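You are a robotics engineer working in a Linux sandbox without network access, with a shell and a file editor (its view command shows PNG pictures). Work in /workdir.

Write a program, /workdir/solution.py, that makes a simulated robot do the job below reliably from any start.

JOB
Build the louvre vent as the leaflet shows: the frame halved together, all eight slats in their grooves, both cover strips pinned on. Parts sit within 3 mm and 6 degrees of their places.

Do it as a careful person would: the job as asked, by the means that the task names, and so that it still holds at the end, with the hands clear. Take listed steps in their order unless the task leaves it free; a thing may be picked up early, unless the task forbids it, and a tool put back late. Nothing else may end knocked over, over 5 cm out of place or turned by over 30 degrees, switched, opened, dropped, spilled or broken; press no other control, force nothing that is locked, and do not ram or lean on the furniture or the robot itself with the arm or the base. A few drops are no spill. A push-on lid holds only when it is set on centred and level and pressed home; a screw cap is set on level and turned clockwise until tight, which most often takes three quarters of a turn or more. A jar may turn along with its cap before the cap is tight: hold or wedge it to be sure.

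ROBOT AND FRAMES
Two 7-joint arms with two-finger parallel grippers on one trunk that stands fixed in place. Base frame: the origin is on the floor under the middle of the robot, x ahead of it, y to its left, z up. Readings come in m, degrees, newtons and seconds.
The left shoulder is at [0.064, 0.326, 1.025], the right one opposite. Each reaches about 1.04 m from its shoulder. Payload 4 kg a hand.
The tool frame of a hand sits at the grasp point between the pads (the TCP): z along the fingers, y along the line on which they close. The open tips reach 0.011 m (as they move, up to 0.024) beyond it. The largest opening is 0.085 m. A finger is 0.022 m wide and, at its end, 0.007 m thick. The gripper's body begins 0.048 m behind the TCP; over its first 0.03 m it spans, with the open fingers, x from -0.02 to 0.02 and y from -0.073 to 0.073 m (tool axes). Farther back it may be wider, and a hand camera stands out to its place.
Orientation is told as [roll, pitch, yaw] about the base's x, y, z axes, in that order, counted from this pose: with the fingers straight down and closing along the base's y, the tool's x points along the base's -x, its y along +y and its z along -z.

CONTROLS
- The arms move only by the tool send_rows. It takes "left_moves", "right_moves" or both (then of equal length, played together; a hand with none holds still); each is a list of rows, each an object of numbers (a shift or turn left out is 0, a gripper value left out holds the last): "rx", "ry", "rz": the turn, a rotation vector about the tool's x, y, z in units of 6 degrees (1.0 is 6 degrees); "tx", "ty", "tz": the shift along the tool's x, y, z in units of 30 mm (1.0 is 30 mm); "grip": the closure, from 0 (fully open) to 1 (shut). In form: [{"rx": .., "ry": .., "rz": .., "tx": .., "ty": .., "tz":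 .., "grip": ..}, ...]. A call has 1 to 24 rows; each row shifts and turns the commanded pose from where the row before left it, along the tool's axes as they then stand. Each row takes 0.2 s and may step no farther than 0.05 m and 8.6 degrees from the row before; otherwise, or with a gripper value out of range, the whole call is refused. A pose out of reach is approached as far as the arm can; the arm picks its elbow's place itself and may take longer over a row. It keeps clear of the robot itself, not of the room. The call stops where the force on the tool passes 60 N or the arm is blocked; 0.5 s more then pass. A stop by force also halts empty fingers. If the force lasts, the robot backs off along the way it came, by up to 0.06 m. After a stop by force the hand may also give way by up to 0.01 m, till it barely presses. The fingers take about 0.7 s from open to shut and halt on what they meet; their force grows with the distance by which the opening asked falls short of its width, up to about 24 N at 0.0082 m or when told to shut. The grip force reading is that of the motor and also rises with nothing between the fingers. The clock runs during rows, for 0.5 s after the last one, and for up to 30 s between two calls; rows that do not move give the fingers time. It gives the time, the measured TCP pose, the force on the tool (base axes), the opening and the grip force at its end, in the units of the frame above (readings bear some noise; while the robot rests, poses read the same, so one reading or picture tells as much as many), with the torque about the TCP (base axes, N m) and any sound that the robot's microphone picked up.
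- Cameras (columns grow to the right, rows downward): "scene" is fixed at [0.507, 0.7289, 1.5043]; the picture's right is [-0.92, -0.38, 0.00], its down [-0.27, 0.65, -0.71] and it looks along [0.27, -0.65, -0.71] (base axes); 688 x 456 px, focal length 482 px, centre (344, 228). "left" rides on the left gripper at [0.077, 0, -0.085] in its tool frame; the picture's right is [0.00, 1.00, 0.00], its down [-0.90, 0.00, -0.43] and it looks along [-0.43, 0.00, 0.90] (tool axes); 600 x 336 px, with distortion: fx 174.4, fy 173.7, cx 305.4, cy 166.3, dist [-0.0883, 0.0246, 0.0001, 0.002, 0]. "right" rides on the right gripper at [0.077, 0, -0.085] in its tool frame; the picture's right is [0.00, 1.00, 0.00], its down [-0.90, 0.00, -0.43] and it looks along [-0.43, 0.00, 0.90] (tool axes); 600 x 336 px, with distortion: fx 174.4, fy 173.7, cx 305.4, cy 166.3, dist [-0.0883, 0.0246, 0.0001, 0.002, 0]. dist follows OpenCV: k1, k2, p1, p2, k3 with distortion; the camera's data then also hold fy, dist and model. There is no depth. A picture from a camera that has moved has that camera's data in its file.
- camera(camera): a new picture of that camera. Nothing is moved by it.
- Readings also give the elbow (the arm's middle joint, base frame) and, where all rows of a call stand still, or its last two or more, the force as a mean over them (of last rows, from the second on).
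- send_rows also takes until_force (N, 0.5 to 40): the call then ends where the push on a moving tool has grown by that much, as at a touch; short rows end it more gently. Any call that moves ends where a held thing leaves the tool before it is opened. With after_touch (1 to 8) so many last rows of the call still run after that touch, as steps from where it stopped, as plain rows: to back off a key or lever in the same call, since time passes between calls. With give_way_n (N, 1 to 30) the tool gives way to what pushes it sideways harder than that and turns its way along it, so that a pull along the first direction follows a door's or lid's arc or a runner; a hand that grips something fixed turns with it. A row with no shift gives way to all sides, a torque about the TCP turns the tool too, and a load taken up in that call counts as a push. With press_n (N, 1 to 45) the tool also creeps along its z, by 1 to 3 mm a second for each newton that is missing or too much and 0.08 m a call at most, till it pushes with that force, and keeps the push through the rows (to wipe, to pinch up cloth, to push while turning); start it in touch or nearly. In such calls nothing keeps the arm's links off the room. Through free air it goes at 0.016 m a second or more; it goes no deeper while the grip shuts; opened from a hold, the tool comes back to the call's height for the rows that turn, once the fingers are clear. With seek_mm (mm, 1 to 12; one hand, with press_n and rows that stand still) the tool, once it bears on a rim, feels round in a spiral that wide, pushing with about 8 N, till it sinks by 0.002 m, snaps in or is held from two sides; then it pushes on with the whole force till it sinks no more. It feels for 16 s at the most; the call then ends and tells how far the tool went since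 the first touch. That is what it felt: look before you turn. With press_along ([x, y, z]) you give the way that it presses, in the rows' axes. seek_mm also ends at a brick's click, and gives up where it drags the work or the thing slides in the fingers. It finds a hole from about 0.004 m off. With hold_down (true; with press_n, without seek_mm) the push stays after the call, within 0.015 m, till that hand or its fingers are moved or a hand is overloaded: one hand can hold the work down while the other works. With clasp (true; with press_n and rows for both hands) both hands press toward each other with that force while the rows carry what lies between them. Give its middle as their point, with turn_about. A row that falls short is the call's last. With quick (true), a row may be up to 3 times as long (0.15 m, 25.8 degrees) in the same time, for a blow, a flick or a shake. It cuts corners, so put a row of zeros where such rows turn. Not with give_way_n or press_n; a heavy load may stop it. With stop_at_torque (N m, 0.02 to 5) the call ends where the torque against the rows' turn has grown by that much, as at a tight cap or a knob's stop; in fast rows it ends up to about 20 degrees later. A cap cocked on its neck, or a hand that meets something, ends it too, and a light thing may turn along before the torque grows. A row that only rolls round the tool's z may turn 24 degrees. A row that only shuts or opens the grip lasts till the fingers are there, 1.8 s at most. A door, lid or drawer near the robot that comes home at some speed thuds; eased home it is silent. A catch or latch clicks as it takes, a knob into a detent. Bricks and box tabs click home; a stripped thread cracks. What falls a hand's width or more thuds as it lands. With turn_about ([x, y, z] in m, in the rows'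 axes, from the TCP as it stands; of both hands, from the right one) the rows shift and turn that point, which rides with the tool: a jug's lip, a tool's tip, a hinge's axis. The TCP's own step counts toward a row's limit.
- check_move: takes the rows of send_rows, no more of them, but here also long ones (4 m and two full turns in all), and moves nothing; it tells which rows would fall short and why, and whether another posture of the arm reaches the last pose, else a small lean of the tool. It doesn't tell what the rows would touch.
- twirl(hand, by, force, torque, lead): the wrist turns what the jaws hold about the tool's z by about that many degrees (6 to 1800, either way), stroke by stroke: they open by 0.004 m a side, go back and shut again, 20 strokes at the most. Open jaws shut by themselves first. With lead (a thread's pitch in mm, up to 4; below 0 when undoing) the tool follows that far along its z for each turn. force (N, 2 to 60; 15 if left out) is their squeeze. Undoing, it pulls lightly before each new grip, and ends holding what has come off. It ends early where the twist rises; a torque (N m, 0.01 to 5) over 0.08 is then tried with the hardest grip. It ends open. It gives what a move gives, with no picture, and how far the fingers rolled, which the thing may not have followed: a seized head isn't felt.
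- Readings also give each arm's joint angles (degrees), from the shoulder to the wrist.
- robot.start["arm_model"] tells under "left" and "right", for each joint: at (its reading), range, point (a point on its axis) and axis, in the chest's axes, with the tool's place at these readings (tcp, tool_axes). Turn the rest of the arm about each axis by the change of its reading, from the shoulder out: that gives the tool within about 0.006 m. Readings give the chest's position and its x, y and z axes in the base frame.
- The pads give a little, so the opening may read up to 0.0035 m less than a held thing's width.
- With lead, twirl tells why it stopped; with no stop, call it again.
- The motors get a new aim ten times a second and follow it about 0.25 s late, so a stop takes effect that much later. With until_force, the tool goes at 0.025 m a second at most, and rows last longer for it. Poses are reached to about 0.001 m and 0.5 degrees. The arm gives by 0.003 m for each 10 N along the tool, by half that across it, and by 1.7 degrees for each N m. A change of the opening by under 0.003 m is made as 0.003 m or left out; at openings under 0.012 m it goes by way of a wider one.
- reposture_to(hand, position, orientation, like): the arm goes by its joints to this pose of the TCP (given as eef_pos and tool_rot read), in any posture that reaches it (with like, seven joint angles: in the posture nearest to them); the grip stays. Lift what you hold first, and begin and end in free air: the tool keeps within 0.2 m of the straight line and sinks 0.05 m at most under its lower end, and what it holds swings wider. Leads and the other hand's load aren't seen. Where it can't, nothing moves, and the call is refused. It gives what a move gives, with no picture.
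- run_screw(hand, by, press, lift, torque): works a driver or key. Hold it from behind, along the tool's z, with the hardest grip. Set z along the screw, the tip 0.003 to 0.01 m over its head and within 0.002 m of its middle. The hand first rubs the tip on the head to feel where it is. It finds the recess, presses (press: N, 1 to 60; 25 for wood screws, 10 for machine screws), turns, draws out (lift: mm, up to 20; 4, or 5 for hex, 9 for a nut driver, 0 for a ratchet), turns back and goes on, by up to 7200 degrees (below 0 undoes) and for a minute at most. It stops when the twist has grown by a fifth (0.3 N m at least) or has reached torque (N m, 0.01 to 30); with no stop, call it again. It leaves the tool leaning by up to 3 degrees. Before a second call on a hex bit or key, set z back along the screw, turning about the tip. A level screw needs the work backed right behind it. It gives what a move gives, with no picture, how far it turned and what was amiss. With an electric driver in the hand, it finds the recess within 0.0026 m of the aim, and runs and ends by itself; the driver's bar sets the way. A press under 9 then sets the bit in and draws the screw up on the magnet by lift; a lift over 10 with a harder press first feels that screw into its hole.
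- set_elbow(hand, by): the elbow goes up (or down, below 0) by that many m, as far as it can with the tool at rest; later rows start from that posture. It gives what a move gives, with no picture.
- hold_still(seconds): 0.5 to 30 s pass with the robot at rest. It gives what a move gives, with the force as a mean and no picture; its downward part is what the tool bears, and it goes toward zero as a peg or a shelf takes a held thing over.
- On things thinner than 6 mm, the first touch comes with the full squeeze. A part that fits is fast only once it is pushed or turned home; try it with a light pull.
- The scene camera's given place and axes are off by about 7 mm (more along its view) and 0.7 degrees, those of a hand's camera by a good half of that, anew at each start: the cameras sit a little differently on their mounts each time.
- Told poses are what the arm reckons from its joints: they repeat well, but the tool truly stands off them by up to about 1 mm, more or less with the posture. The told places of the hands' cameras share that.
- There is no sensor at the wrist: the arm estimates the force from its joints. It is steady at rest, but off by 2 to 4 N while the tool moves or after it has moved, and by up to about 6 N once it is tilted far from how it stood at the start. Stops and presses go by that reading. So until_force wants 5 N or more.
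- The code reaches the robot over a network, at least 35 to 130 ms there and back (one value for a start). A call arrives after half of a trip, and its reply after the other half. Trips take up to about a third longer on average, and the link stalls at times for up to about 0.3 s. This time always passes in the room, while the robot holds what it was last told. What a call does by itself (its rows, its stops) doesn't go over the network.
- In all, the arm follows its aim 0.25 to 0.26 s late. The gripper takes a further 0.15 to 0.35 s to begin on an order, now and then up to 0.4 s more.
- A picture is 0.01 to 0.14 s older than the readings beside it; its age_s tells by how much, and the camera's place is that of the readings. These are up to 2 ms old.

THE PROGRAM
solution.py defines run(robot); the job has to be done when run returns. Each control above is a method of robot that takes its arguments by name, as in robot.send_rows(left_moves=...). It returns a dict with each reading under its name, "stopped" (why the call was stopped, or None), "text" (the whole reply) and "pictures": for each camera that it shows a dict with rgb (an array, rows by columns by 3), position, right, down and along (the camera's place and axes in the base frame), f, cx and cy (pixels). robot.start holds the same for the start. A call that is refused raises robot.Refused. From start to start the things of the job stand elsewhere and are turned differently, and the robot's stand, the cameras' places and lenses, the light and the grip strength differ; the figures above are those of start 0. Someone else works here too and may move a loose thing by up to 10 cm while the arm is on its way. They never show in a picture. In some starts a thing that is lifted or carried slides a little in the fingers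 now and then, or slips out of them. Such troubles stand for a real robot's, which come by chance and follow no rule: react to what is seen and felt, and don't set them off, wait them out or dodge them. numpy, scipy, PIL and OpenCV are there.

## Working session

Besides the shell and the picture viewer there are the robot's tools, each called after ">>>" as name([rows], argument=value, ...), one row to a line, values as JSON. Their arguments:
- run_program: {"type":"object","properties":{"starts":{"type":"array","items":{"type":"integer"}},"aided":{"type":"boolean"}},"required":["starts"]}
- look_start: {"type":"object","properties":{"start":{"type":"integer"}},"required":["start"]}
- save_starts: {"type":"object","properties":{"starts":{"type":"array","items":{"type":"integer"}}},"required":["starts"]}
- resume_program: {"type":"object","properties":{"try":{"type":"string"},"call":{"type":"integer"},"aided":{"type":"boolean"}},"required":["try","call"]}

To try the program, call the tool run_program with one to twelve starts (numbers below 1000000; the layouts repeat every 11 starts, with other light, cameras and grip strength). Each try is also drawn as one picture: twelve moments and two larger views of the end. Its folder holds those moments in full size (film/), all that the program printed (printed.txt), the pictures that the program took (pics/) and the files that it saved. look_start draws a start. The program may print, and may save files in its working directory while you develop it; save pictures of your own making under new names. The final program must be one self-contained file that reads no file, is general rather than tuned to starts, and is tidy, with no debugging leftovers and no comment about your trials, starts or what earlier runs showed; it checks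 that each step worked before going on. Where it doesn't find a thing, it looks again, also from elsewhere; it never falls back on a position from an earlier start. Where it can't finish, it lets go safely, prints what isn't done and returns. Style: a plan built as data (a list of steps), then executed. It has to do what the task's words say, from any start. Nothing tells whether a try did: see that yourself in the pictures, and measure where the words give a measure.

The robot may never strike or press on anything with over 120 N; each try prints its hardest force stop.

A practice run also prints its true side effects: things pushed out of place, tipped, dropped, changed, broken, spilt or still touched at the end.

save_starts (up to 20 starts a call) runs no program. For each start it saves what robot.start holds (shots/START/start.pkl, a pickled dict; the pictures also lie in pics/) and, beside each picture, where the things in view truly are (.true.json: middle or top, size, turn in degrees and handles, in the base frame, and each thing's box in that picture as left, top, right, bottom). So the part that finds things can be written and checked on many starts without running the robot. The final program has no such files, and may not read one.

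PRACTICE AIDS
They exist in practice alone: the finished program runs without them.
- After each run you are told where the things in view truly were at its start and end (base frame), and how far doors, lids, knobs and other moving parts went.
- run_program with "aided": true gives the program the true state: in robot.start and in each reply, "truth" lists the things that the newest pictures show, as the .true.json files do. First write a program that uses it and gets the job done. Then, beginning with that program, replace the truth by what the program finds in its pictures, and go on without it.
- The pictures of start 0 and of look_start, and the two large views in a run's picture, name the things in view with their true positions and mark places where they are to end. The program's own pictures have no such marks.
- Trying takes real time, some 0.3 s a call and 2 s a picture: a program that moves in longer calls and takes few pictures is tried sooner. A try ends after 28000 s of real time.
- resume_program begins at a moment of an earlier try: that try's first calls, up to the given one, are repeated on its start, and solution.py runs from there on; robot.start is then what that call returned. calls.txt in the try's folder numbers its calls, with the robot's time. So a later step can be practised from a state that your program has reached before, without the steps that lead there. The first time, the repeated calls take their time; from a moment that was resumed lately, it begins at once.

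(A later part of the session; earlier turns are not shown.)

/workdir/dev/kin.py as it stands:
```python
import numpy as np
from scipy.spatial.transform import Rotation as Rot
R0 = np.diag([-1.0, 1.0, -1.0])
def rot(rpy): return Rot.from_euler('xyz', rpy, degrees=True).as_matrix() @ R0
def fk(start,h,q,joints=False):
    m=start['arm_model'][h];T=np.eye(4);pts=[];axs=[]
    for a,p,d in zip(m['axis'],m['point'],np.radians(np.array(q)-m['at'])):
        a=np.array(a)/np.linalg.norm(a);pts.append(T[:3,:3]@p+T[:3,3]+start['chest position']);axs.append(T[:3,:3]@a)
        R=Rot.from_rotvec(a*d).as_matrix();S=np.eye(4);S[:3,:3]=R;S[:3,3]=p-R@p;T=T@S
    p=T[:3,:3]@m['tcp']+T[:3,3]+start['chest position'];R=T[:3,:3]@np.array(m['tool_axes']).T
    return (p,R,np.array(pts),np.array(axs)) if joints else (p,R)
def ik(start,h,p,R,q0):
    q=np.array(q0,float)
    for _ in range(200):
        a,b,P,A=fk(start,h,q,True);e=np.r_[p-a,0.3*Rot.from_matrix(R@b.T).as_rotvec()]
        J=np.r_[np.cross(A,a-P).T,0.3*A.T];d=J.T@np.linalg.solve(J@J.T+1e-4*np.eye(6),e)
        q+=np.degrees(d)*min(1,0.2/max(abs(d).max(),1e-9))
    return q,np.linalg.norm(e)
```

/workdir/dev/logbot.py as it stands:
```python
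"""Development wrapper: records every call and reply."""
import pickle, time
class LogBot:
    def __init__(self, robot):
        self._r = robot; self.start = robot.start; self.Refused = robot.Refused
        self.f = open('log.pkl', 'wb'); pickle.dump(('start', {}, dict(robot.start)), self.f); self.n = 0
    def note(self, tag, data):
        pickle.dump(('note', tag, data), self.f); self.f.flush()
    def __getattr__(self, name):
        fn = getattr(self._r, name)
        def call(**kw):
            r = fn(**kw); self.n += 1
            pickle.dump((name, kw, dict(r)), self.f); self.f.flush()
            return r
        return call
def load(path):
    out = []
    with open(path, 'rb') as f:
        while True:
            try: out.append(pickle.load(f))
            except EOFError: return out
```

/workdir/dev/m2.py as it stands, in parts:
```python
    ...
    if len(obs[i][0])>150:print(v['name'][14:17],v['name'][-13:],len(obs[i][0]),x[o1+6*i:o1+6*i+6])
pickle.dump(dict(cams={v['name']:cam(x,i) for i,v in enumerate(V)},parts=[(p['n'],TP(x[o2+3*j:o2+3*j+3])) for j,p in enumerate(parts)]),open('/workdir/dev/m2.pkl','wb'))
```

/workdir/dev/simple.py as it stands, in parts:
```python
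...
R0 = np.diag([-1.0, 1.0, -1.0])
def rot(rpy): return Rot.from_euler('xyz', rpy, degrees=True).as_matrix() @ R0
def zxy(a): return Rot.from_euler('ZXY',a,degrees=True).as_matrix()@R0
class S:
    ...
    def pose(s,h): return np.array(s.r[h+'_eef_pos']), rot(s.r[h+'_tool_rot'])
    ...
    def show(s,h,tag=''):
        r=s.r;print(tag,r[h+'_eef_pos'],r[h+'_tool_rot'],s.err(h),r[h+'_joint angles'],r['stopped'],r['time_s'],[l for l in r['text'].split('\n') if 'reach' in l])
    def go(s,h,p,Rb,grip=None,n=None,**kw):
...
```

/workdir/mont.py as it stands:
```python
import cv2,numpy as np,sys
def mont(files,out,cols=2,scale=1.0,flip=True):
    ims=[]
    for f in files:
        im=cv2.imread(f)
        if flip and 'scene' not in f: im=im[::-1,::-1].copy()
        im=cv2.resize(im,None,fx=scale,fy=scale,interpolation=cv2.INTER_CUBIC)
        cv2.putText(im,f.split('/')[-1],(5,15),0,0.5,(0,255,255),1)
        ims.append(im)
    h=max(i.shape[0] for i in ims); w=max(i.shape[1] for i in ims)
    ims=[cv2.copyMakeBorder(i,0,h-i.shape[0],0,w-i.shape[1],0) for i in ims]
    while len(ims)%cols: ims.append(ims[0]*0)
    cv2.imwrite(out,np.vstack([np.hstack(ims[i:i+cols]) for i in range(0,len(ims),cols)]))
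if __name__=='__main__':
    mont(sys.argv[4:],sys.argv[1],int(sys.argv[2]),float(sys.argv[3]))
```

```bash
cd /workdir; cat runs/004*/printed.txt | cut -c1-250 | head -130
```

```text
 [0.62, -0.1005, 0.8707] [0.0, 0.0, 0.0] [ 0.  -0.5  0.7  0.   0.   0. ] [10.9, 51.3, -25.0, 63.6, 20.6, 69.1, 145.1] None 2.7 []
T 0 [0.6208, -0.1001, 0.8696] [0.0, 0.0, 0.0] [ 0.55 -0.1  -0.4   0.    0.    0.  ]
T 0 [0.6208, -0.1002, 0.8698] [0.0, 0.0, 0.0] [ 0.3 -0.2 -0.2  0.   0.   0. ]
T 0 [0.6208, -0.1002, 0.8698] [0.0, 0.0, 0.0] [ 0.05 -0.2  -0.2   0.    0.    0.  ]
T 0 [0.6208, -0.1002, 0.8697] [0.0, 0.0, 0.0] [-0.2 -0.2 -0.3  0.   0.   0. ]
T 0 [0.6208, -0.1002, 0.8698] [0.0, 0.0, 0.0] [-0.45 -0.2  -0.2   0.    0.    0.  ]
T 0 [0.6208, -0.1002, 0.8698] [0.0, 0.0, 0.0] [-0.7 -0.2 -0.2  0.   0.   0. ]
T 0 [0.6215, -0.0997, 0.8697] [0.0, 0.0, 0.0] [-0.25  0.3  -0.3   0.    0.    0.  ]
T 0 [0.6216, -0.0998, 0.8702] [0.0, 0.0, 0.0] [-0.4  0.2  0.2  0.   0.   0. ]
T 0 [0.6215, -0.0998, 0.8701] [0.0, 0.0, 0.0] [-0.75  0.2   0.1   0.    0.    0.  ]
T 0 [0.6215, -0.0998, 0.8701] [0.0, 0.0, 0.0] [-1.   0.2  0.1  0.   0.   0. ]
T 0 [0.6229, -0.1004, 0.8697] [0.0, 0.0, 0.0] [ 0.15 -0.4  -0.3   0.    0.    0.  ]
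T 0 [0.6229, -0.1004, 0.8699] [0.0, 0.0, 0.0] [-0.1 -0.4 -0.1  0.   0.   0. ]
T 0 [0.6229, -0.1004, 0.8699] [0.0, 0.0, 0.0] [-0.35 -0.4  -0.1   0.    0.    0.  ]
T 0 [0.6229, -0.1004, 0.8699] [0.0, 0.0, 0.0] [-0.6 -0.4 -0.1  0.   0.   0. ]
T 0 [0.6229, -0.1004, 0.8699] [0.0, 0.0, 0.0] [-0.85 -0.4  -0.1   0.    0.    0.  ]
T 0 [0.6237, -0.1, 0.87] [0.0, 0.0, 0.0] [-0.3  0.   0.   0.   0.   0. ]
T 0 [0.6238, -0.1001, 0.8701] [0.0, 0.0, 0.0] [-0.45 -0.1   0.1   0.    0.    0.  ]
T 0 [0.6238, -0.1001, 0.8702] [0.0, 0.0, 0.0] [-0.7 -0.1  0.2  0.   0.   0. ]
T 0 [0.6237, -0.1001, 0.8702] [0.0, 0.0, 0.0] [-1.05 -0.1   0.2   0.    0.    0.  ]
T 0 [0.6237, -0.1001, 0.8702] [0.0, 0.0, 0.0] [-1.3 -0.1  0.2  0.   0.   0. ]
T 1 [0.6237, -0.1001, 0.8702] [0.0, 0.0, 0.0] [-1.3  -0.35  0.2   0.    0.    0.  ]
T 1 [0.6246, -0.0995, 0.8701] [0.0, 0.0, 0.0] [-0.4  0.   0.1  0.   0.   0. ]
T 1 [0.6245, -0.0996, 0.8701] [0.0, 0.0, 0.0] [-0.5  -0.35  0.1   0.    0.    0.  ]
T 1 [0.6242, -0.0985, 0.87] [0.0, 0.0, 0.0] [-0.8  0.5  0.   0.   0.   0. ]
T 1 [0.6243, -0.0987, 0.87] [0.0, 0.0, 0.0] [-0.7   0.05  0.    0.    0.    0.  ]
T 1 [0.6243, -0.0987, 0.87] [0.0, 0.0, 0.0] [-0.7 -0.2  0.   0.   0.   0. ]
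T 1 [0.6243, -0.0987, 0.87] [0.0, 0.0, 0.0] [-0.7  -0.45  0.    0.    0.    0.  ]
T 1 [0.6239, -0.0977, 0.8701] [0.0, 0.0, 0.0] [-1.1  0.3  0.1  0.   0.   0. ]
T 1 [0.624, -0.0977, 0.8701] [0.0, 0.0, 0.0] [-1.    0.05  0.1   0.    0.    0.  ]
T 1 [0.624, -0.0978, 0.8701] [0.0, 0.0, 0.0] [-1.  -0.3  0.1  0.   0.   0. ]
T 1 [0.6247, -0.0963, 0.87] [0.0, 0.0, 0.0] [-0.3   0.95  0.    0.    0.    0.  ]
T 1 [0.6246, -0.0964, 0.8699] [0.0, 0.0, 0.0] [-0.4  0.6 -0.1  0.   0.   0. ]
T 1 [0.6246, -0.0964, 0.87] [0.0, 0.0, 0.0] [-0.4   0.35  0.    0.    0.    0.  ]
T 1 [0.6246, -0.0964, 0.87] [0.0, 0.0, 0.0] [-0.4  0.1  0.   0.   0.   0. ]
T 1 [0.6239, -0.0954, 0.87] [0.0, 0.0, 0.0] [-1.1   0.85  0.    0.    0.    0.  ]
T 1 [0.6239, -0.0955, 0.87] [0.0, 0.0, 0.0] [-1.1  0.5  0.   0.   0.   0. ]
T 1 [0.6239, -0.0955, 0.8701] [0.0, 0.0, 0.0] [-1.1   0.25  0.1   0.    0.    0.  ]
T 1 [0.6239, -0.0955, 0.8701] [0.0, 0.0, 0.0] [-1.1  0.   0.1  0.   0.   0. ]
T 1 [0.6247, -0.0942, 0.87] [0.0, 0.0, 0.0] [-0.3   1.05  0.    0.    0.    0.  ]
T 1 [0.6247, -0.0943, 0.8699] [0.0, 0.0, 0.0] [-0.3  0.7 -0.1  0.   0.   0. ]
T 2 [0.6247, -0.0943, 0.87] [0.0, 0.0, 0.0] [-0.3   0.7  -0.25  0.    0.    0.  ]
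T 2 [0.6247, -0.0943, 0.8699] [0.0, 0.0, 0.0] [-0.3  0.7 -0.6  0.   0.   0. ]
T 2 [0.6245, -0.0942, 0.8709] [0.0, 0.0, 0.0] [-0.5   0.8   0.15  0.    0.    0.  ]
T 2 [0.6246, -0.0942, 0.871] [0.0, 0.0, 0.0] [-0.4  0.8  0.   0.   0.   0. ]
T 2 [0.6246, -0.0942, 0.8709] [0.0, 0.0, 0.0] [-0.4   0.8  -0.35  0.    0.    0.  ]
T 2 [0.6246, -0.0942, 0.8709] [0.0, 0.0, 0.0] [-0.4  0.8 -0.6  0.   0.   0. ]
T 2 [0.6246, -0.0942, 0.871] [0.0, 0.0, 0.0] [-0.4   0.8  -0.75  0.    0.    0.  ]
T 2 [0.6247, -0.0943, 0.8722] [0.0, 0.0, 0.0] [-0.3  0.7  0.2  0.   0.   0. ]
T 2 [0.6247, -0.0943, 0.8722] [0.0, 0.0, 0.0] [-0.3   0.7  -0.05  0.    0.    0.  ]
T 2 [0.6247, -0.0943, 0.8721] [0.0, 0.0, 0.0] [-0.3  0.7 -0.4  0.   0.   0. ]
T 2 [0.6247, -0.0943, 0.8722] [0.0, 0.0, 0.0] [-0.3   0.7  -0.55  0.    0.    0.  ]
T 2 [0.6247, -0.0943, 0.8722] [0.0, 0.0, 0.0] [-0.3  0.7 -0.8  0.   0.   0. ]
T 2 [0.6247, -0.0942, 0.873] [0.0, 0.0, 0.0] [-0.3   0.8  -0.25  0.    0.    0.  ]
T 2 [0.6247, -0.0942, 0.873] [0.0, 0.0, 0.0] [-0.3  0.8 -0.5  0.   0.   0. ]
T 2 [0.6247, -0.0942, 0.8729] [0.0, 0.0, 0.0] [-0.3   0.8  -0.85  0.    0.    0.  ]
T 2 [0.6247, -0.0942, 0.873] [0.0, 0.0, 0.0] [-0.3  0.8 -1.   0.   0.   0. ]
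T 2 [0.6247, -0.0942, 0.873] [0.0, 0.0, 0.0] [-0.3   0.8  -1.25  0.    0.    0.  ]
T 2 [0.6246, -0.0942, 0.8739] [0.0, 0.0, 0.0] [-0.4  0.8 -0.6  0.   0.   0. ]
T 2 [0.6247, -0.0942, 0.874] [0.0, 0.0, 0.0] [-0.3   0.8  -0.75  0.    0.    0.  ]
T 2 [0.6247, -0.0942, 0.8739] [0.0, 0.0, 0.0] [-0.3  0.8 -1.1  0.   0.   0. ]
R 0 [0.6247, -0.0942, 0.8739] [0.0, 0.0, 0.0] [-0.3   0.8  -1.1  -0.13  0.    0.  ]
R 0 [0.6247, -0.0942, 0.874] [0.0, 0.0, 0.0] [-0.3   0.8  -1.   -0.25  0.    0.  ]
R 0 [0.6247, -0.0942, 0.8741] [0.5, 0.2, 0.0] [-0.3   0.8  -0.9   0.12  0.2  -0.  ]
R 0 [0.6247, -0.0943, 0.8739] [0.5, 0.2, 0.0] [-0.3  0.7 -1.1 -0.   0.2 -0. ]
R 0 [0.6248, -0.0943, 0.874] [0.5, 0.2, 0.0] [-0.2   0.7  -1.   -0.12  0.2   0.  ]
R 0 [0.6248, -0.0943, 0.874] [0.5, 0.2, 0.0] [-0.2   0.7  -1.   -0.25  0.2   0.  ]
R 0 [0.6244, -0.0936, 0.8742] [1.0, 0.0, 0.0] [-0.6   1.4  -0.8   0.12  0.    0.  ]
R 0 [0.6243, -0.0941, 0.8739] [0.9, 0.0, 0.0] [-0.7  0.9 -1.1 -0.1  0.   0. ]
R 0 [0.6244, -0.0941, 0.874] [0.9, 0.0, 0.0] [-0.6   0.9  -1.   -0.23  0.    0.  ]
R 0 [0.6244, -0.0942, 0.8739] [1.4, 0.2, 0.0] [-0.6   0.8  -1.1   0.15  0.2  -0.  ]
R 0 [0.6243, -0.0939, 0.8737] [1.4, 0.2, 0.0] [-0.7   1.1  -1.3   0.02  0.2  -0.  ]
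R 0 [0.6243, -0.0939, 0.8738] [1.4, 0.2, 0.0] [-0.7  1.1 -1.2 -0.1  0.2  0. ]
R 1 [0.6243, -0.0939, 0.8738] [1.4, 0.2, 0.0] [-0.7   1.1  -1.2  -0.1   0.07  0.  ]
R 1 [0.6243, -0.0939, 0.8738] [1.4, 0.2, 0.0] [-0.7   1.1  -1.2  -0.1  -0.05  0.  ]
R 1 [0.6243, -0.0939, 0.8738] [1.4, 0.2, 0.0] [-0.7   1.1  -1.2  -0.1  -0.17  0.  ]
R 1 [0.6243, -0.0939, 0.8738] [1.4, 0.2, 0.0] [-0.7  1.1 -1.2 -0.1 -0.3  0. ]
R 1 [0.6244, -0.0943, 0.8737] [1.6, 0.7, 0.0] [-0.6   0.7  -1.3   0.1   0.07 -0.  ]
R 1 [0.6246, -0.0943, 0.8743] [1.6, 0.6, 0.1] [-0.4   0.7  -0.7   0.1  -0.15  0.1 ]
R 1 [0.6246, -0.0943, 0.8743] [1.6, 0.6, 0.1] [-0.4   0.7  -0.7   0.1  -0.27  0.1 ]
R 1 [0.6245, -0.0941, 0.8742] [1.4, 1.1, 0.1] [-0.5  0.9 -0.8 -0.1  0.1  0.1]
R 1 [0.6244, -0.0942, 0.8742] [1.4, 1.1, 0.1] [-0.6   0.8  -0.8  -0.1  -0.03  0.1 ]
R 1 [0.6244, -0.0943, 0.8743] [1.4, 1.1, 0.1] [-0.6   0.7  -0.7  -0.1  -0.15  0.1 ]
R 1 [0.6244, -0.0943, 0.8742] [1.4, 1.1, 0.0] [-0.6   0.7  -0.8  -0.1  -0.27  0.  ]
R 1 [0.6244, -0.0942, 0.8742] [1.4, 1.1, 0.1] [-0.6  0.8 -0.8 -0.1 -0.4  0.1]
R 2 [0.6244, -0.0942, 0.8742] [1.4, 1.1, 0.1] [-0.6   0.8  -0.8  -0.1  -0.4  -0.02]
R 2 [0.6244, -0.0943, 0.8742] [1.4, 1.1, 0.1] [-0.6   0.7  -0.8  -0.1  -0.4  -0.15]
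R 2 [0.6246, -0.0939, 0.8736] [1.7, 1.5, 0.4] [-0.4   1.1  -1.4   0.2   0.    0.02]
R 2 [0.6244, -0.0937, 0.8738] [1.6, 1.5, 0.4] [-0.6  1.3 -1.2  0.1  0.  -0.1]
R 2 [0.6244, -0.0937, 0.8738] [1.6, 1.5, 0.4] [-0.6   1.3  -1.2   0.1   0.   -0.23]
R 2 [0.6244, -0.0937, 0.8738] [1.6, 1.5, 0.4] [-0.6   1.3  -1.2   0.1   0.   -0.35]
R 2 [0.6245, -0.0937, 0.8738] [1.6, 1.5, 0.9] [-0.5   1.3  -1.2   0.1   0.    0.02]
R 2 [0.6244, -0.0937, 0.8737] [1.6, 1.5, 0.9] [-0.6  1.3 -1.3  0.1  0.  -0.1]
R 2 [0.6244, -0.0937, 0.8738] [1.6, 1.5, 0.9] [-0.6   1.3  -1.2   0.1   0.   -0.23]
R 2 [0.6244, -0.0937, 0.8738] [1.6, 1.5, 0.9] [-0.6   1.3  -1.2   0.1   0.   -0.35]
R 2 [0.6245, -0.0937, 0.8739] [1.6, 1.4, 1.5] [-0.5   1.3  -1.1   0.1  -0.1   0.12]
R 2 [0.6247, -0.0937, 0.8739] [1.6, 1.5, 1.4] [-0.3  1.3 -1.1  0.1  0.  -0.1]
 [0.45, -0.449, 0.9977] [0.2, 0.0, 0.0] [ 0.   1.  -2.3  0.2  0.   0. ] [-55.6, 25.7, -55.7, 95.1, 22.0, 71.2, 175.3] None 79.2 []
time_s: 87.5
left_eef_pos: [0.4806, 0.2702, 1.0498]
left_tool_rot: [0.3, 0.1, -0.1]
left_contact_force: [1.2, -0.6, 0.1]
left_moment: [-0.01, 0.2, 0.07]
left_width: 0.0852
left_finger_force: 0.1
left_joint angles: [-31.9, 28.4, -63.7, 84.9, 25.6, 82.7, 147.7]
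left_elbow: [0.221, 0.4409, 1.3979]
right_eef_pos: [0.4497, -0.4491, 0.9978]
right_tool_rot: [0.2, 0.0, 0.0]
right_contact_force: [-1.3, 0.6, -0.2]
right_moment: [-0.1, -0.27, 0.0]
right_width: 0.0852
right_finger_force: 0.1
right_joint angles: [-55.7, 25.6, -55.7, 95.1, 22.0, 71.1, 175.3]
right_elbow: [0.153, -0.481, 1.4061]
chest position: [-0.0001, 0.0001, 1.0249]
chest axes: [[1.0, 0.0, 0.0], [0.0, 1.0, 0.0], [0.0, 0.0, 1.0]]
L [0.7796, 0.4502, 0.86] [-0.5, -25.1, -13.7] [-0.4   0.2   0.   -0.46  0.01  0.09] [-38.8, 68.3, -66.7, 63.3, 61.1, 55.6, 175.9] None 90.1 []
L [0.7202, 0.2011, 0.8611] [-0.3, -25.2, 9.0] [ 0.2   1.1   1.1  -0.24 -0.24 -0.13] [-9.2, 54.8, -49.2, 80.0, 69.1, 52.5, 111.0] None 92.8 []
L [0.6797, 0.0898, 0.8412] [37.8, -20.5, -29.8] [-0.3  -0.2   1.2  -0.03 -0.26  0.21] [20.2, 60.1, -37.5, 75.7, 82.7, 72.7, 118.4] None 94.7 []
L [0.6258, -0.1107, 0.844] [37.4, -20.5, -29.8] [ 0.8  -0.7   4.   -0.36 -0.08  0.07] [44.2, 73.1, -38.9, 40.0, 78.8, 88.3, 127.8] None 97.2 []
T 0 [0.6258, -0.1106, 0.8437] [37.4, -20.5, -29.8] [ 0.55 -0.6   3.7  -0.36 -0.08  0.07]
T 0 [0.6258, -0.1106, 0.8437] [37.4, -20.5, -29.8] [ 0.3  -0.6   3.7  -0.36 -0.08  0.07]
T 0 [0.6258, -0.1106, 0.8437] [37.4, -20.5, -29.8] [ 0.05 -0.6   3.7  -0.36 -0.08  0.07]
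T 0 [0.6261, -0.1114, 0.8428] [37.4, -20.5, -29.8] [ 0.1  -1.4   2.8  -0.36 -0.08  0.07]
T 0 [0.6264, -0.1111, 0.8428] [37.4, -20.5, -29.8] [ 0.15 -1.1   2.8  -0.36 -0.08  0.07]
T 0 [0.6276, -0.1106, 0.843] [37.4, -20.5, -29.8] [ 1.1  -0.6   3.   -0.36 -0.08  0.07]
T 0 [0.6275, -0.1107, 0.8427] [37.4, -20.5, -29.8] [ 0.75 -0.7   2.7  -0.36 -0.08  0.07]
T 0 [0.6275, -0.1107, 0.8428] [37.4, -20.5, -29.8] [ 0.5  -0.7   2.8  -0.36 -0.08  0.07]
T 0 [0.6275, -0.1107, 0.8428] [37.4, -20.5, -29.8] [ 0.25 -0.7   2.8  -0.36 -0.08  0.07]
```

```bash
cd /workdir; cat > dev/lay.py <<'EOF'
import pickle,numpy as np,cv2
out=[]
for i in range(12):
    p=pickle.load(open(f'/workdir/shots/{i}/start.pkl','rb'))['pictures']['scene']
    Y,X=np.meshgrid(np.arange(.55,-.55,-.002),np.arange(1.0,.45,-.002))
    P=np.stack([X,Y,X*0+.758],-1)-p['position'];z=P@p['along']
    im=cv2.remap(p['rgb'],(p['f']*(P@p['right'])/z+p['cx']).astype('f'),(p['f']*(P@p['down'])/z+p['cy']).astype('f'),cv2.INTER_CUBIC)[:,:,::-1].copy()
    for x in np.arange(.5,1,.1):cv2.line(im,(0,int((1-x)*500)),(550,int((1-x)*500)),(0,160,0),1)
    for y in np.arange(-.5,.51,.1):cv2.line(im,(int((.55-y)*500),0),(int((.55-y)*500),275),(0,160,0) if abs(y)>.01 else (255,255,0),1)
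    cv2.putText(im,str(i),(5,20),0,.7,(0,255,255),2);out.append(im)
cv2.imwrite('/workdir/v/a.png',np.vstack([np.hstack(out[i:i+3]) for i in range(0,12,3)]))
EOF
python3 dev/lay.py; python3 mont.py v/b.png 1 2 runs/004_start0/pics/1*_right.png; ls runs/004_start0/film
```

```text
00_0s.png
01_11s.png
02_21s.png
03_32s.png
04_43s.png
05_53s.png
06_69s.png
07_88s.png
08_99s.png
09_110s.png
10_123s.png
11_134s.png
```

View /workdir/v/a.png

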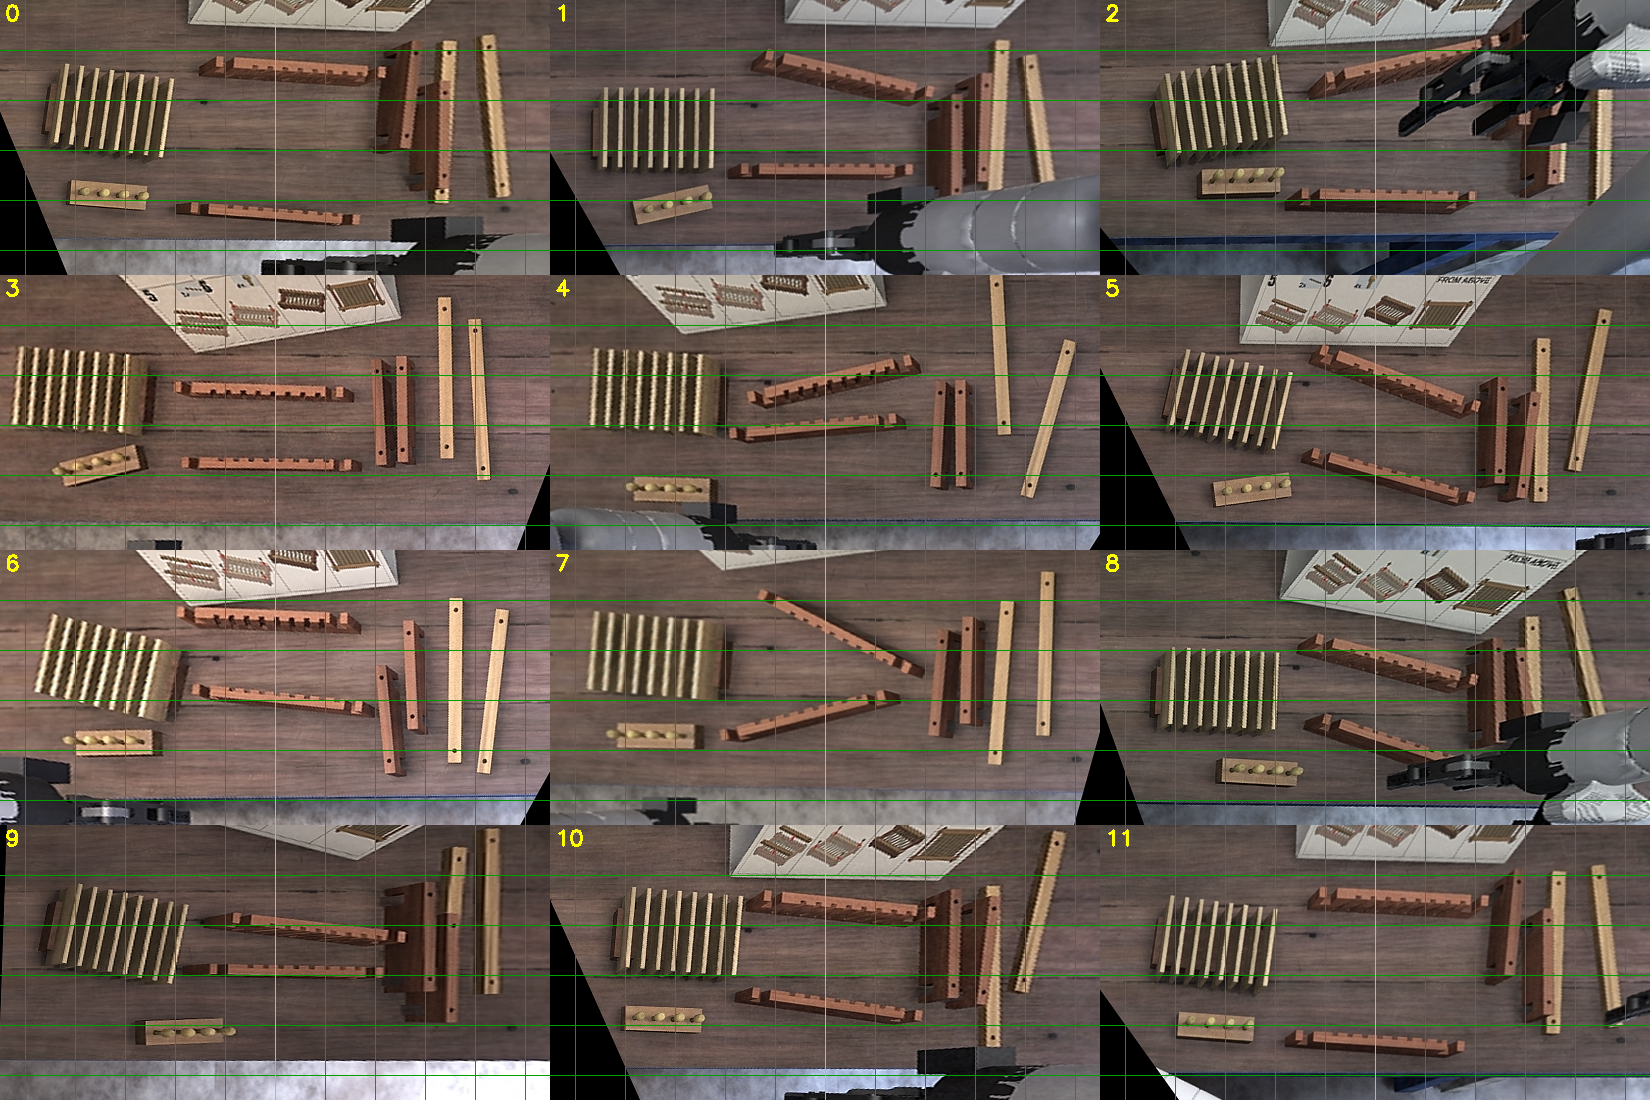

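View /workdir/runs/004_start0/film.png

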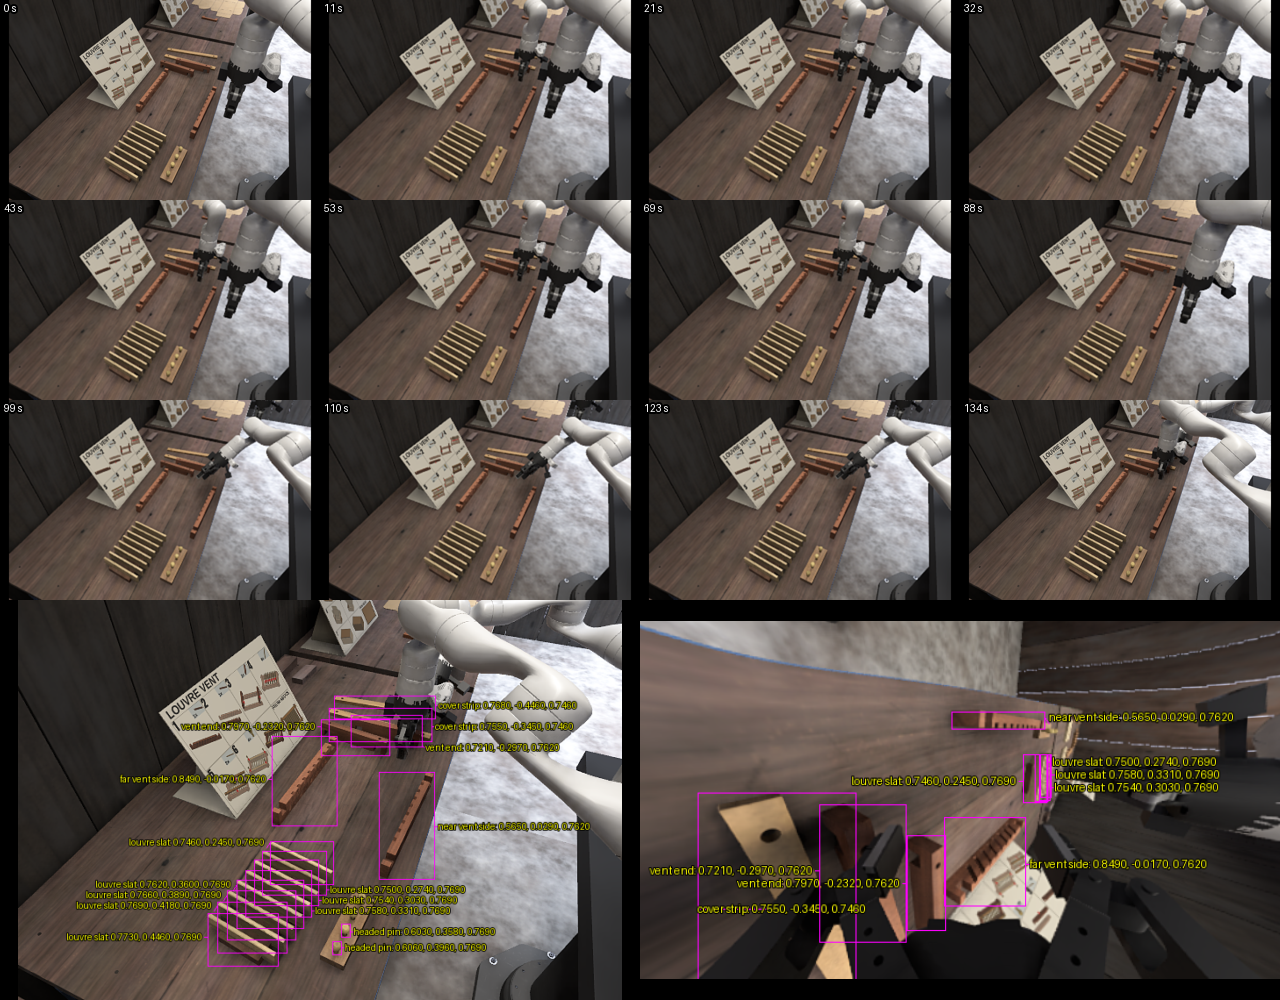

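```bash
cd /workdir/dev; python3 - <<'EOF'
import pickle,numpy as np,glob
from logbot import load
from kin import rot
from scipy.spatial.transform import Rotation as Rot
np.set_printoptions(precision=2,suppress=True,linewidth=200)
M=pickle.load(open('m2.pkl','rb'))['cams']
L=load('/workdir/runs/003_start0/log.pkl');files=sorted(f for f in M if '003_start' in f);k=0
for i,(n,kw,r) in enumerate(L):
    if n=='camera':
        h=kw['camera'];q=L[i-1][2];p=r['pictures'][h];C=M[files[k]];k+=1
        R=rot(q[h+'_tool_rot']);t=np.array(q[h+'_eef_pos'])*1000
        Rc=np.array([p['right'],p['down'],p['along']]).T
        print(h,q[h+'_tool_rot'],'viaTCP',R.T@(C[:3,3]-t),np.degrees(Rot.from_matrix(R.T@C[:3,:3]).as_rotvec()),'viaCam',R.T@(C[:3,3]-p['position']*1000),np.degrees(Rot.from_matrix(Rc.T@C[:3,:3]).as_rotvec()))
EOF
cd ..; cat > solution.py <<'EOF'
import sys
sys.path.insert(0,'/workdir/dev')
from simple import *
def run(robot):
    s=S(robot);h='left'
    s.go('right',[0.45,-0.35,1.0],rot([0,0,0]))
    s.r=s.robot.reposture_to(hand=h,position=[0.48,0.27,1.05],orientation=[0,0,0],like=[-27.5,25.8,-60.2,78.8,22.3,87.8,149.1]);s.cmd[h]=s.pose(h)
    def to(p,R,grip=None):
        s.cmd[h]=s.pose(h);s.go(h,p,R,grip);s.cmd[h]=s.pose(h);s.go(h,p,R,grip);s.show(h)
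    R=zxy([0,0,-20]);top=np.array([0.6065,0.3965,0.788])
    to(top+[0,0,.04]-R[:,2]*.012,R,0.6);s.robot.camera(camera=h)
    to(top-[0,0,.007]-R[:,2]*.012,R);s.robot.camera(camera=h)
    s.r=s.robot.send_rows(left_moves=[{'grip':1.0}]);print(s.r['left_width'],s.r['left_finger_force'])
    to(top+[0,0,.004]-R[:,2]*.012,R);print(s.r['left_contact_force'])
    to(top+[0,0,.1]-R[:,2]*.012,R);s.robot.camera(camera=h)
    to([0.55,0.4,1.1],R)
    c=robot.start['pictures']['scene'];d=c['along'];z=-c['right'];z=z/np.linalg.norm(z);d=d-z*(d@z);d/=np.linalg.norm(d)
    p=c['position']+0.27*d+0.06*z
    for x in (d,np.cross(z,d)):
        R=np.array([x,np.cross(z,x),z]).T
        try:
            s.r=s.robot.reposture_to(hand=h,position=list(map(float,p)),orientation=list(map(float,Rot.from_matrix(R@R0).as_euler('xyz',degrees=True))))
        except robot.Refused as e: print('REFUSED',e);continue
        s.cmd[h]=s.pose(h);s.show(h);s.robot.camera(camera='scene')
EOF
```

```text
right [0.0, 0.0, 0.0] viaTCP [ 72.52  -1.97 -86.19] [-20.05 -19.97  88.47] viaCam [-3.98 -2.77 -2.29] [-0.03  0.17  0.04]
right [0.0, 0.2, 44.9] viaTCP [ 72.42  -2.38 -85.95] [-20.06 -19.93  88.41] viaCam [-3.46 -2.74 -2.02] [-0.04  0.14 -0.01]
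right [-0.2, 0.0, 57.1] viaTCP [ 72.41  -2.69 -86.21] [-20.05 -19.81  88.49] viaCam [-3.53 -2.69 -2.01] [-0.04  0.19  0.05]
right [0.0, 0.2, -45.0] viaTCP [ 73.1   -2.18 -86.06] [-20.14 -19.98  88.24] viaCam [-4.05 -2.67 -2.13] [-0.01  0.22 -0.09]
right [-0.3, 0.1, -89.8] viaTCP [ 73.26  -2.08 -85.98] [-20.26 -19.88  88.38] viaCam [-4.38 -2.61 -2.01] [ 0.03  0.25 -0.06]
right [0.4, -0.1, -90.0] viaTCP [ 73.66  -1.73 -85.77] [-20.14 -19.99  88.38] viaCam [-4.3  -2.52 -1.84] [ 0.01  0.09 -0.01]
right [0.3, 0.0, -90.1] viaTCP [ 73.67  -2.25 -86.01] [-20.3  -19.84  88.27] viaCam [-3.83 -2.45 -2.11] [ 0.02  0.31 -0.02]
right [24.7, 0.1, -90.2] viaTCP [ 73.48  -2.06 -86.34] [-20.31 -19.71  88.4 ] viaCam [-3.94 -2.2  -2.35] [0.13 0.38 0.09]
right [-0.3, 0.1, 0.2] viaTCP [ 72.36  -2.06 -85.83] [-20.05 -19.97  88.38] viaCam [-3.79 -2.78 -1.75] [-0.05  0.17 -0.05]
right [0.2, -30.1, -0.3] viaTCP [ 72.57  -2.3  -85.34] [-20.14 -19.95  88.31] viaCam [-4.15 -2.93 -1.34] [-0.07  0.24  0.03]
right [-0.2, -34.7, 0.1] viaTCP [ 72.84  -1.81 -85.72] [-20.23 -19.95  88.39] viaCam [-4.11 -2.71 -2.39] [-0.09  0.27  0.09]
right [0.0, -0.1, 0.0] viaTCP [ 72.33  -2.4  -86.44] [-20.14 -19.78  88.34] viaCam [-3.93 -2.8  -2.51] [0.04 0.3  0.01]
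right [0.0, -0.1, 0.0] viaTCP [ 72.33  -2.37 -86.42] [-20.12 -19.79  88.33] viaCam [-3.92 -2.77 -2.38] [ 0.05  0.28 -0.01]
left [0.0, 0.0, 0.0] viaTCP [ 74.22  -1.09 -81.67] [-20.49 -19.95  88.57] viaCam [-1.98 -1.19  3.33] [-0.29  0.42  0.28]
left [0.2, 0.1, 45.0] viaTCP [ 74.09  -1.65 -81.56] [-20.58 -19.94  88.55] viaCam [-2.21 -1.31  3.2 ] [-0.33  0.46  0.23]
left [-0.4, -0.1, 89.7] viaTCP [ 73.9   -2.3  -81.82] [-20.53 -19.86  88.53] viaCam [-2.75 -1.7   3.31] [-0.38  0.35  0.21]
left [-0.2, -0.3, -44.5] viaTCP [ 74.64  -0.92 -81.6 ] [-20.49 -19.85  88.46] viaCam [-1.85 -1.29  3.6 ] [-0.17  0.44  0.16]
left [-0.1, 0.0, -56.9] viaTCP [ 75.03  -0.82 -81.74] [-20.48 -20.    88.5 ] viaCam [-1.5  -1.38  3.46] [-0.22  0.38  0.16]
left [-0.1, 0.0, -56.9] viaTCP [ 75.    -0.89 -81.26] [-20.44 -19.98  88.48] viaCam [-1.62 -1.5   3.34] [-0.16  0.37  0.14]
left [-0.1, 0.0, -56.9] viaTCP [ 74.95  -0.86 -81.25] [-20.42 -19.98  88.48] viaCam [-1.67 -1.47  3.35] [-0.15  0.37  0.14]
left [-0.1, 0.0, -56.9] viaTCP [ 74.94  -0.87 -81.22] [-20.42 -19.97  88.48] viaCam [-1.67 -1.48  3.38] [-0.14  0.37  0.13]
left [-0.3, 0.3, -0.2] viaTCP [ 74.52  -1.16 -81.58] [-20.56 -19.91  88.41] viaCam [-2.13 -1.15  3.42] [-0.28  0.51  0.2 ]
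left [0.3, -40.0, 0.0] viaTCP [ 74.15  -0.86 -81.5 ] [-20.5  -19.83  88.56] viaCam [-2.11 -1.11  3.11] [-0.25  0.49  0.34]
left [-0.1, -40.0, -0.1] viaTCP [ 74.03  -1.4  -81.3 ] [-20.68 -19.72  88.54] viaCam [-2.01 -1.36  3.4 ] [-0.29  0.57  0.39]
left [0.0, -35.4, 0.1] viaTCP [ 74.81  -0.76 -80.71] [-20.47 -20.02  88.04] viaCam [-1.61 -0.95  3.9 ] [-0.33  0.44 -0.18]
```

>>> run_program(starts=[0])

```text
start 0: the program ran to its end; ended at 41 s after 20 calls; force stops 0; side effects: vent pin1 is still touched; picture: runs/005_start0/film.png
truly, at the start (base frame, m): far vent side middle [0.849, -0.017, 0.762], turned -93.0 degrees; near vent side middle [0.565, 0.029, 0.762], turned -94.0 degrees; vent end middle [0.797, -0.232, 0.762], turned -95.0 degrees; cover strip middle [0.755, -0.345, 0.746], turned -2.0 degrees; vent end middle [0.721, -0.297, 0.762], turned -90.0 degrees; cover strip middle [0.768, -0.446, 0.746], turned 6.0 degrees; louvre slat middle [0.773, 0.446, 0.769], turned -98.0 degrees; louvre slat middle [0.769, 0.418, 0.769], turned -98.0 degrees; louvre slat middle [0.766, 0.389, 0.769], turned -98.0 degrees; louvre slat middle [0.762, 0.36, 0.769], turned -98.0 degrees; louvre slat middle [0.758, 0.331, 0.769], turned -98.0 degrees; louvre slat middle [0.754, 0.303, 0.769], turned -98.0 degrees; louvre slat middle [0.75, 0.274, 0.769], turned -98.0 degrees; louvre slat middle [0.746, 0.245, 0.769], turned -98.0 degrees; headed pin middle [0.606, 0.396, 0.769], turned -94.0 degrees; headed pin middle [0.603, 0.358, 0.769], turned -94.0 degrees
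truly, at the end (base frame, m): far vent side middle [0.849, -0.017, 0.762], turned -93.0 degrees; near vent side middle [0.565, 0.029, 0.762], turned -94.0 degrees; vent end middle [0.797, -0.232, 0.762], turned -95.0 degrees; cover strip middle [0.755, -0.345, 0.746], turned -2.0 degrees; vent end middle [0.721, -0.297, 0.762], turned -90.0 degrees; cover strip middle [0.768, -0.446, 0.746], turned 6.0 degrees; louvre slat middle [0.773, 0.446, 0.769], turned -98.0 degrees; louvre slat middle [0.769, 0.418, 0.769], turned -98.0 degrees; louvre slat middle [0.766, 0.389, 0.769], turned -98.0 degrees; louvre slat middle [0.762, 0.36, 0.769], turned -98.0 degrees; louvre slat middle [0.758, 0.331, 0.769], turned -98.0 degrees; louvre slat middle [0.754, 0.303, 0.769], turned -98.0 degrees; louvre slat middle [0.75, 0.274, 0.769], turned -98.0 degrees; louvre slat middle [0.746, 0.245, 0.769], turned -98.0 degrees; headed pin middle [0.655, 0.587, 1.31], turned -71.0 degrees; headed pin middle [0.603, 0.359, 0.769], turned -95.0 degrees
 [0.6027, 0.3975, 0.8404] [0.0, -20.0, -0.1] [ 0.3   1.    1.12 -0.   -0.   -0.1 ] [-37.7, 43.8, -45.2, 104.0, 56.7, 32.7, 140.6] None 13.3 []
 [0.6029, 0.397, 0.7924] [-0.1, -20.0, 0.4] [ 0.5   0.5   0.12 -0.09 -0.    0.37] [-33.0, 47.0, -37.4, 105.9, 63.8, 25.8, 132.8] None 15.2 []
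0.0156 23.8
 [0.6032, 0.3957, 0.8027] [-0.1, -19.9, -0.1] [ 0.8  -0.8  -0.58 -0.09  0.1  -0.13] [-34.2, 46.4, -39.5, 105.4, 62.0, 27.5, 135.2] None 18.1 []
[1.0, -0.7, -0.1]
 [0.603, 0.3959, 0.8991] [0.0, -20.2, -0.1] [ 0.6  -0.6  -0.18 -0.   -0.2  -0.1 ] [-41.7, 39.8, -52.4, 100.4, 49.1, 40.6, 147.4] None 20.0 []
 [0.5507, 0.4005, 1.0998] [-0.1, -20.1, -0.1] [ 0.7   0.5  -0.2  -0.09 -0.1  -0.13] [-58.5, 24.8, -72.1, 86.2, 28.5, 66.6, 165.3] None 22.7 []
 [0.6353, 0.5754, 1.3135] [-90.2, -45.1, 112.5] [0. 0. 0. 0. 0. 0.] [-24.2, 4.2, -0.2, 110.5, 3.9, -24.9, 131.6] None 29.4 []
 [0.6351, 0.5754, 1.3127] [90.0, -45.0, -67.7] [0. 0. 0. 0. 0. 0.] [-139.3, -22.6, -90.3, 109.0, 42.3, -38.1, 164.3] None 41.1 []
```

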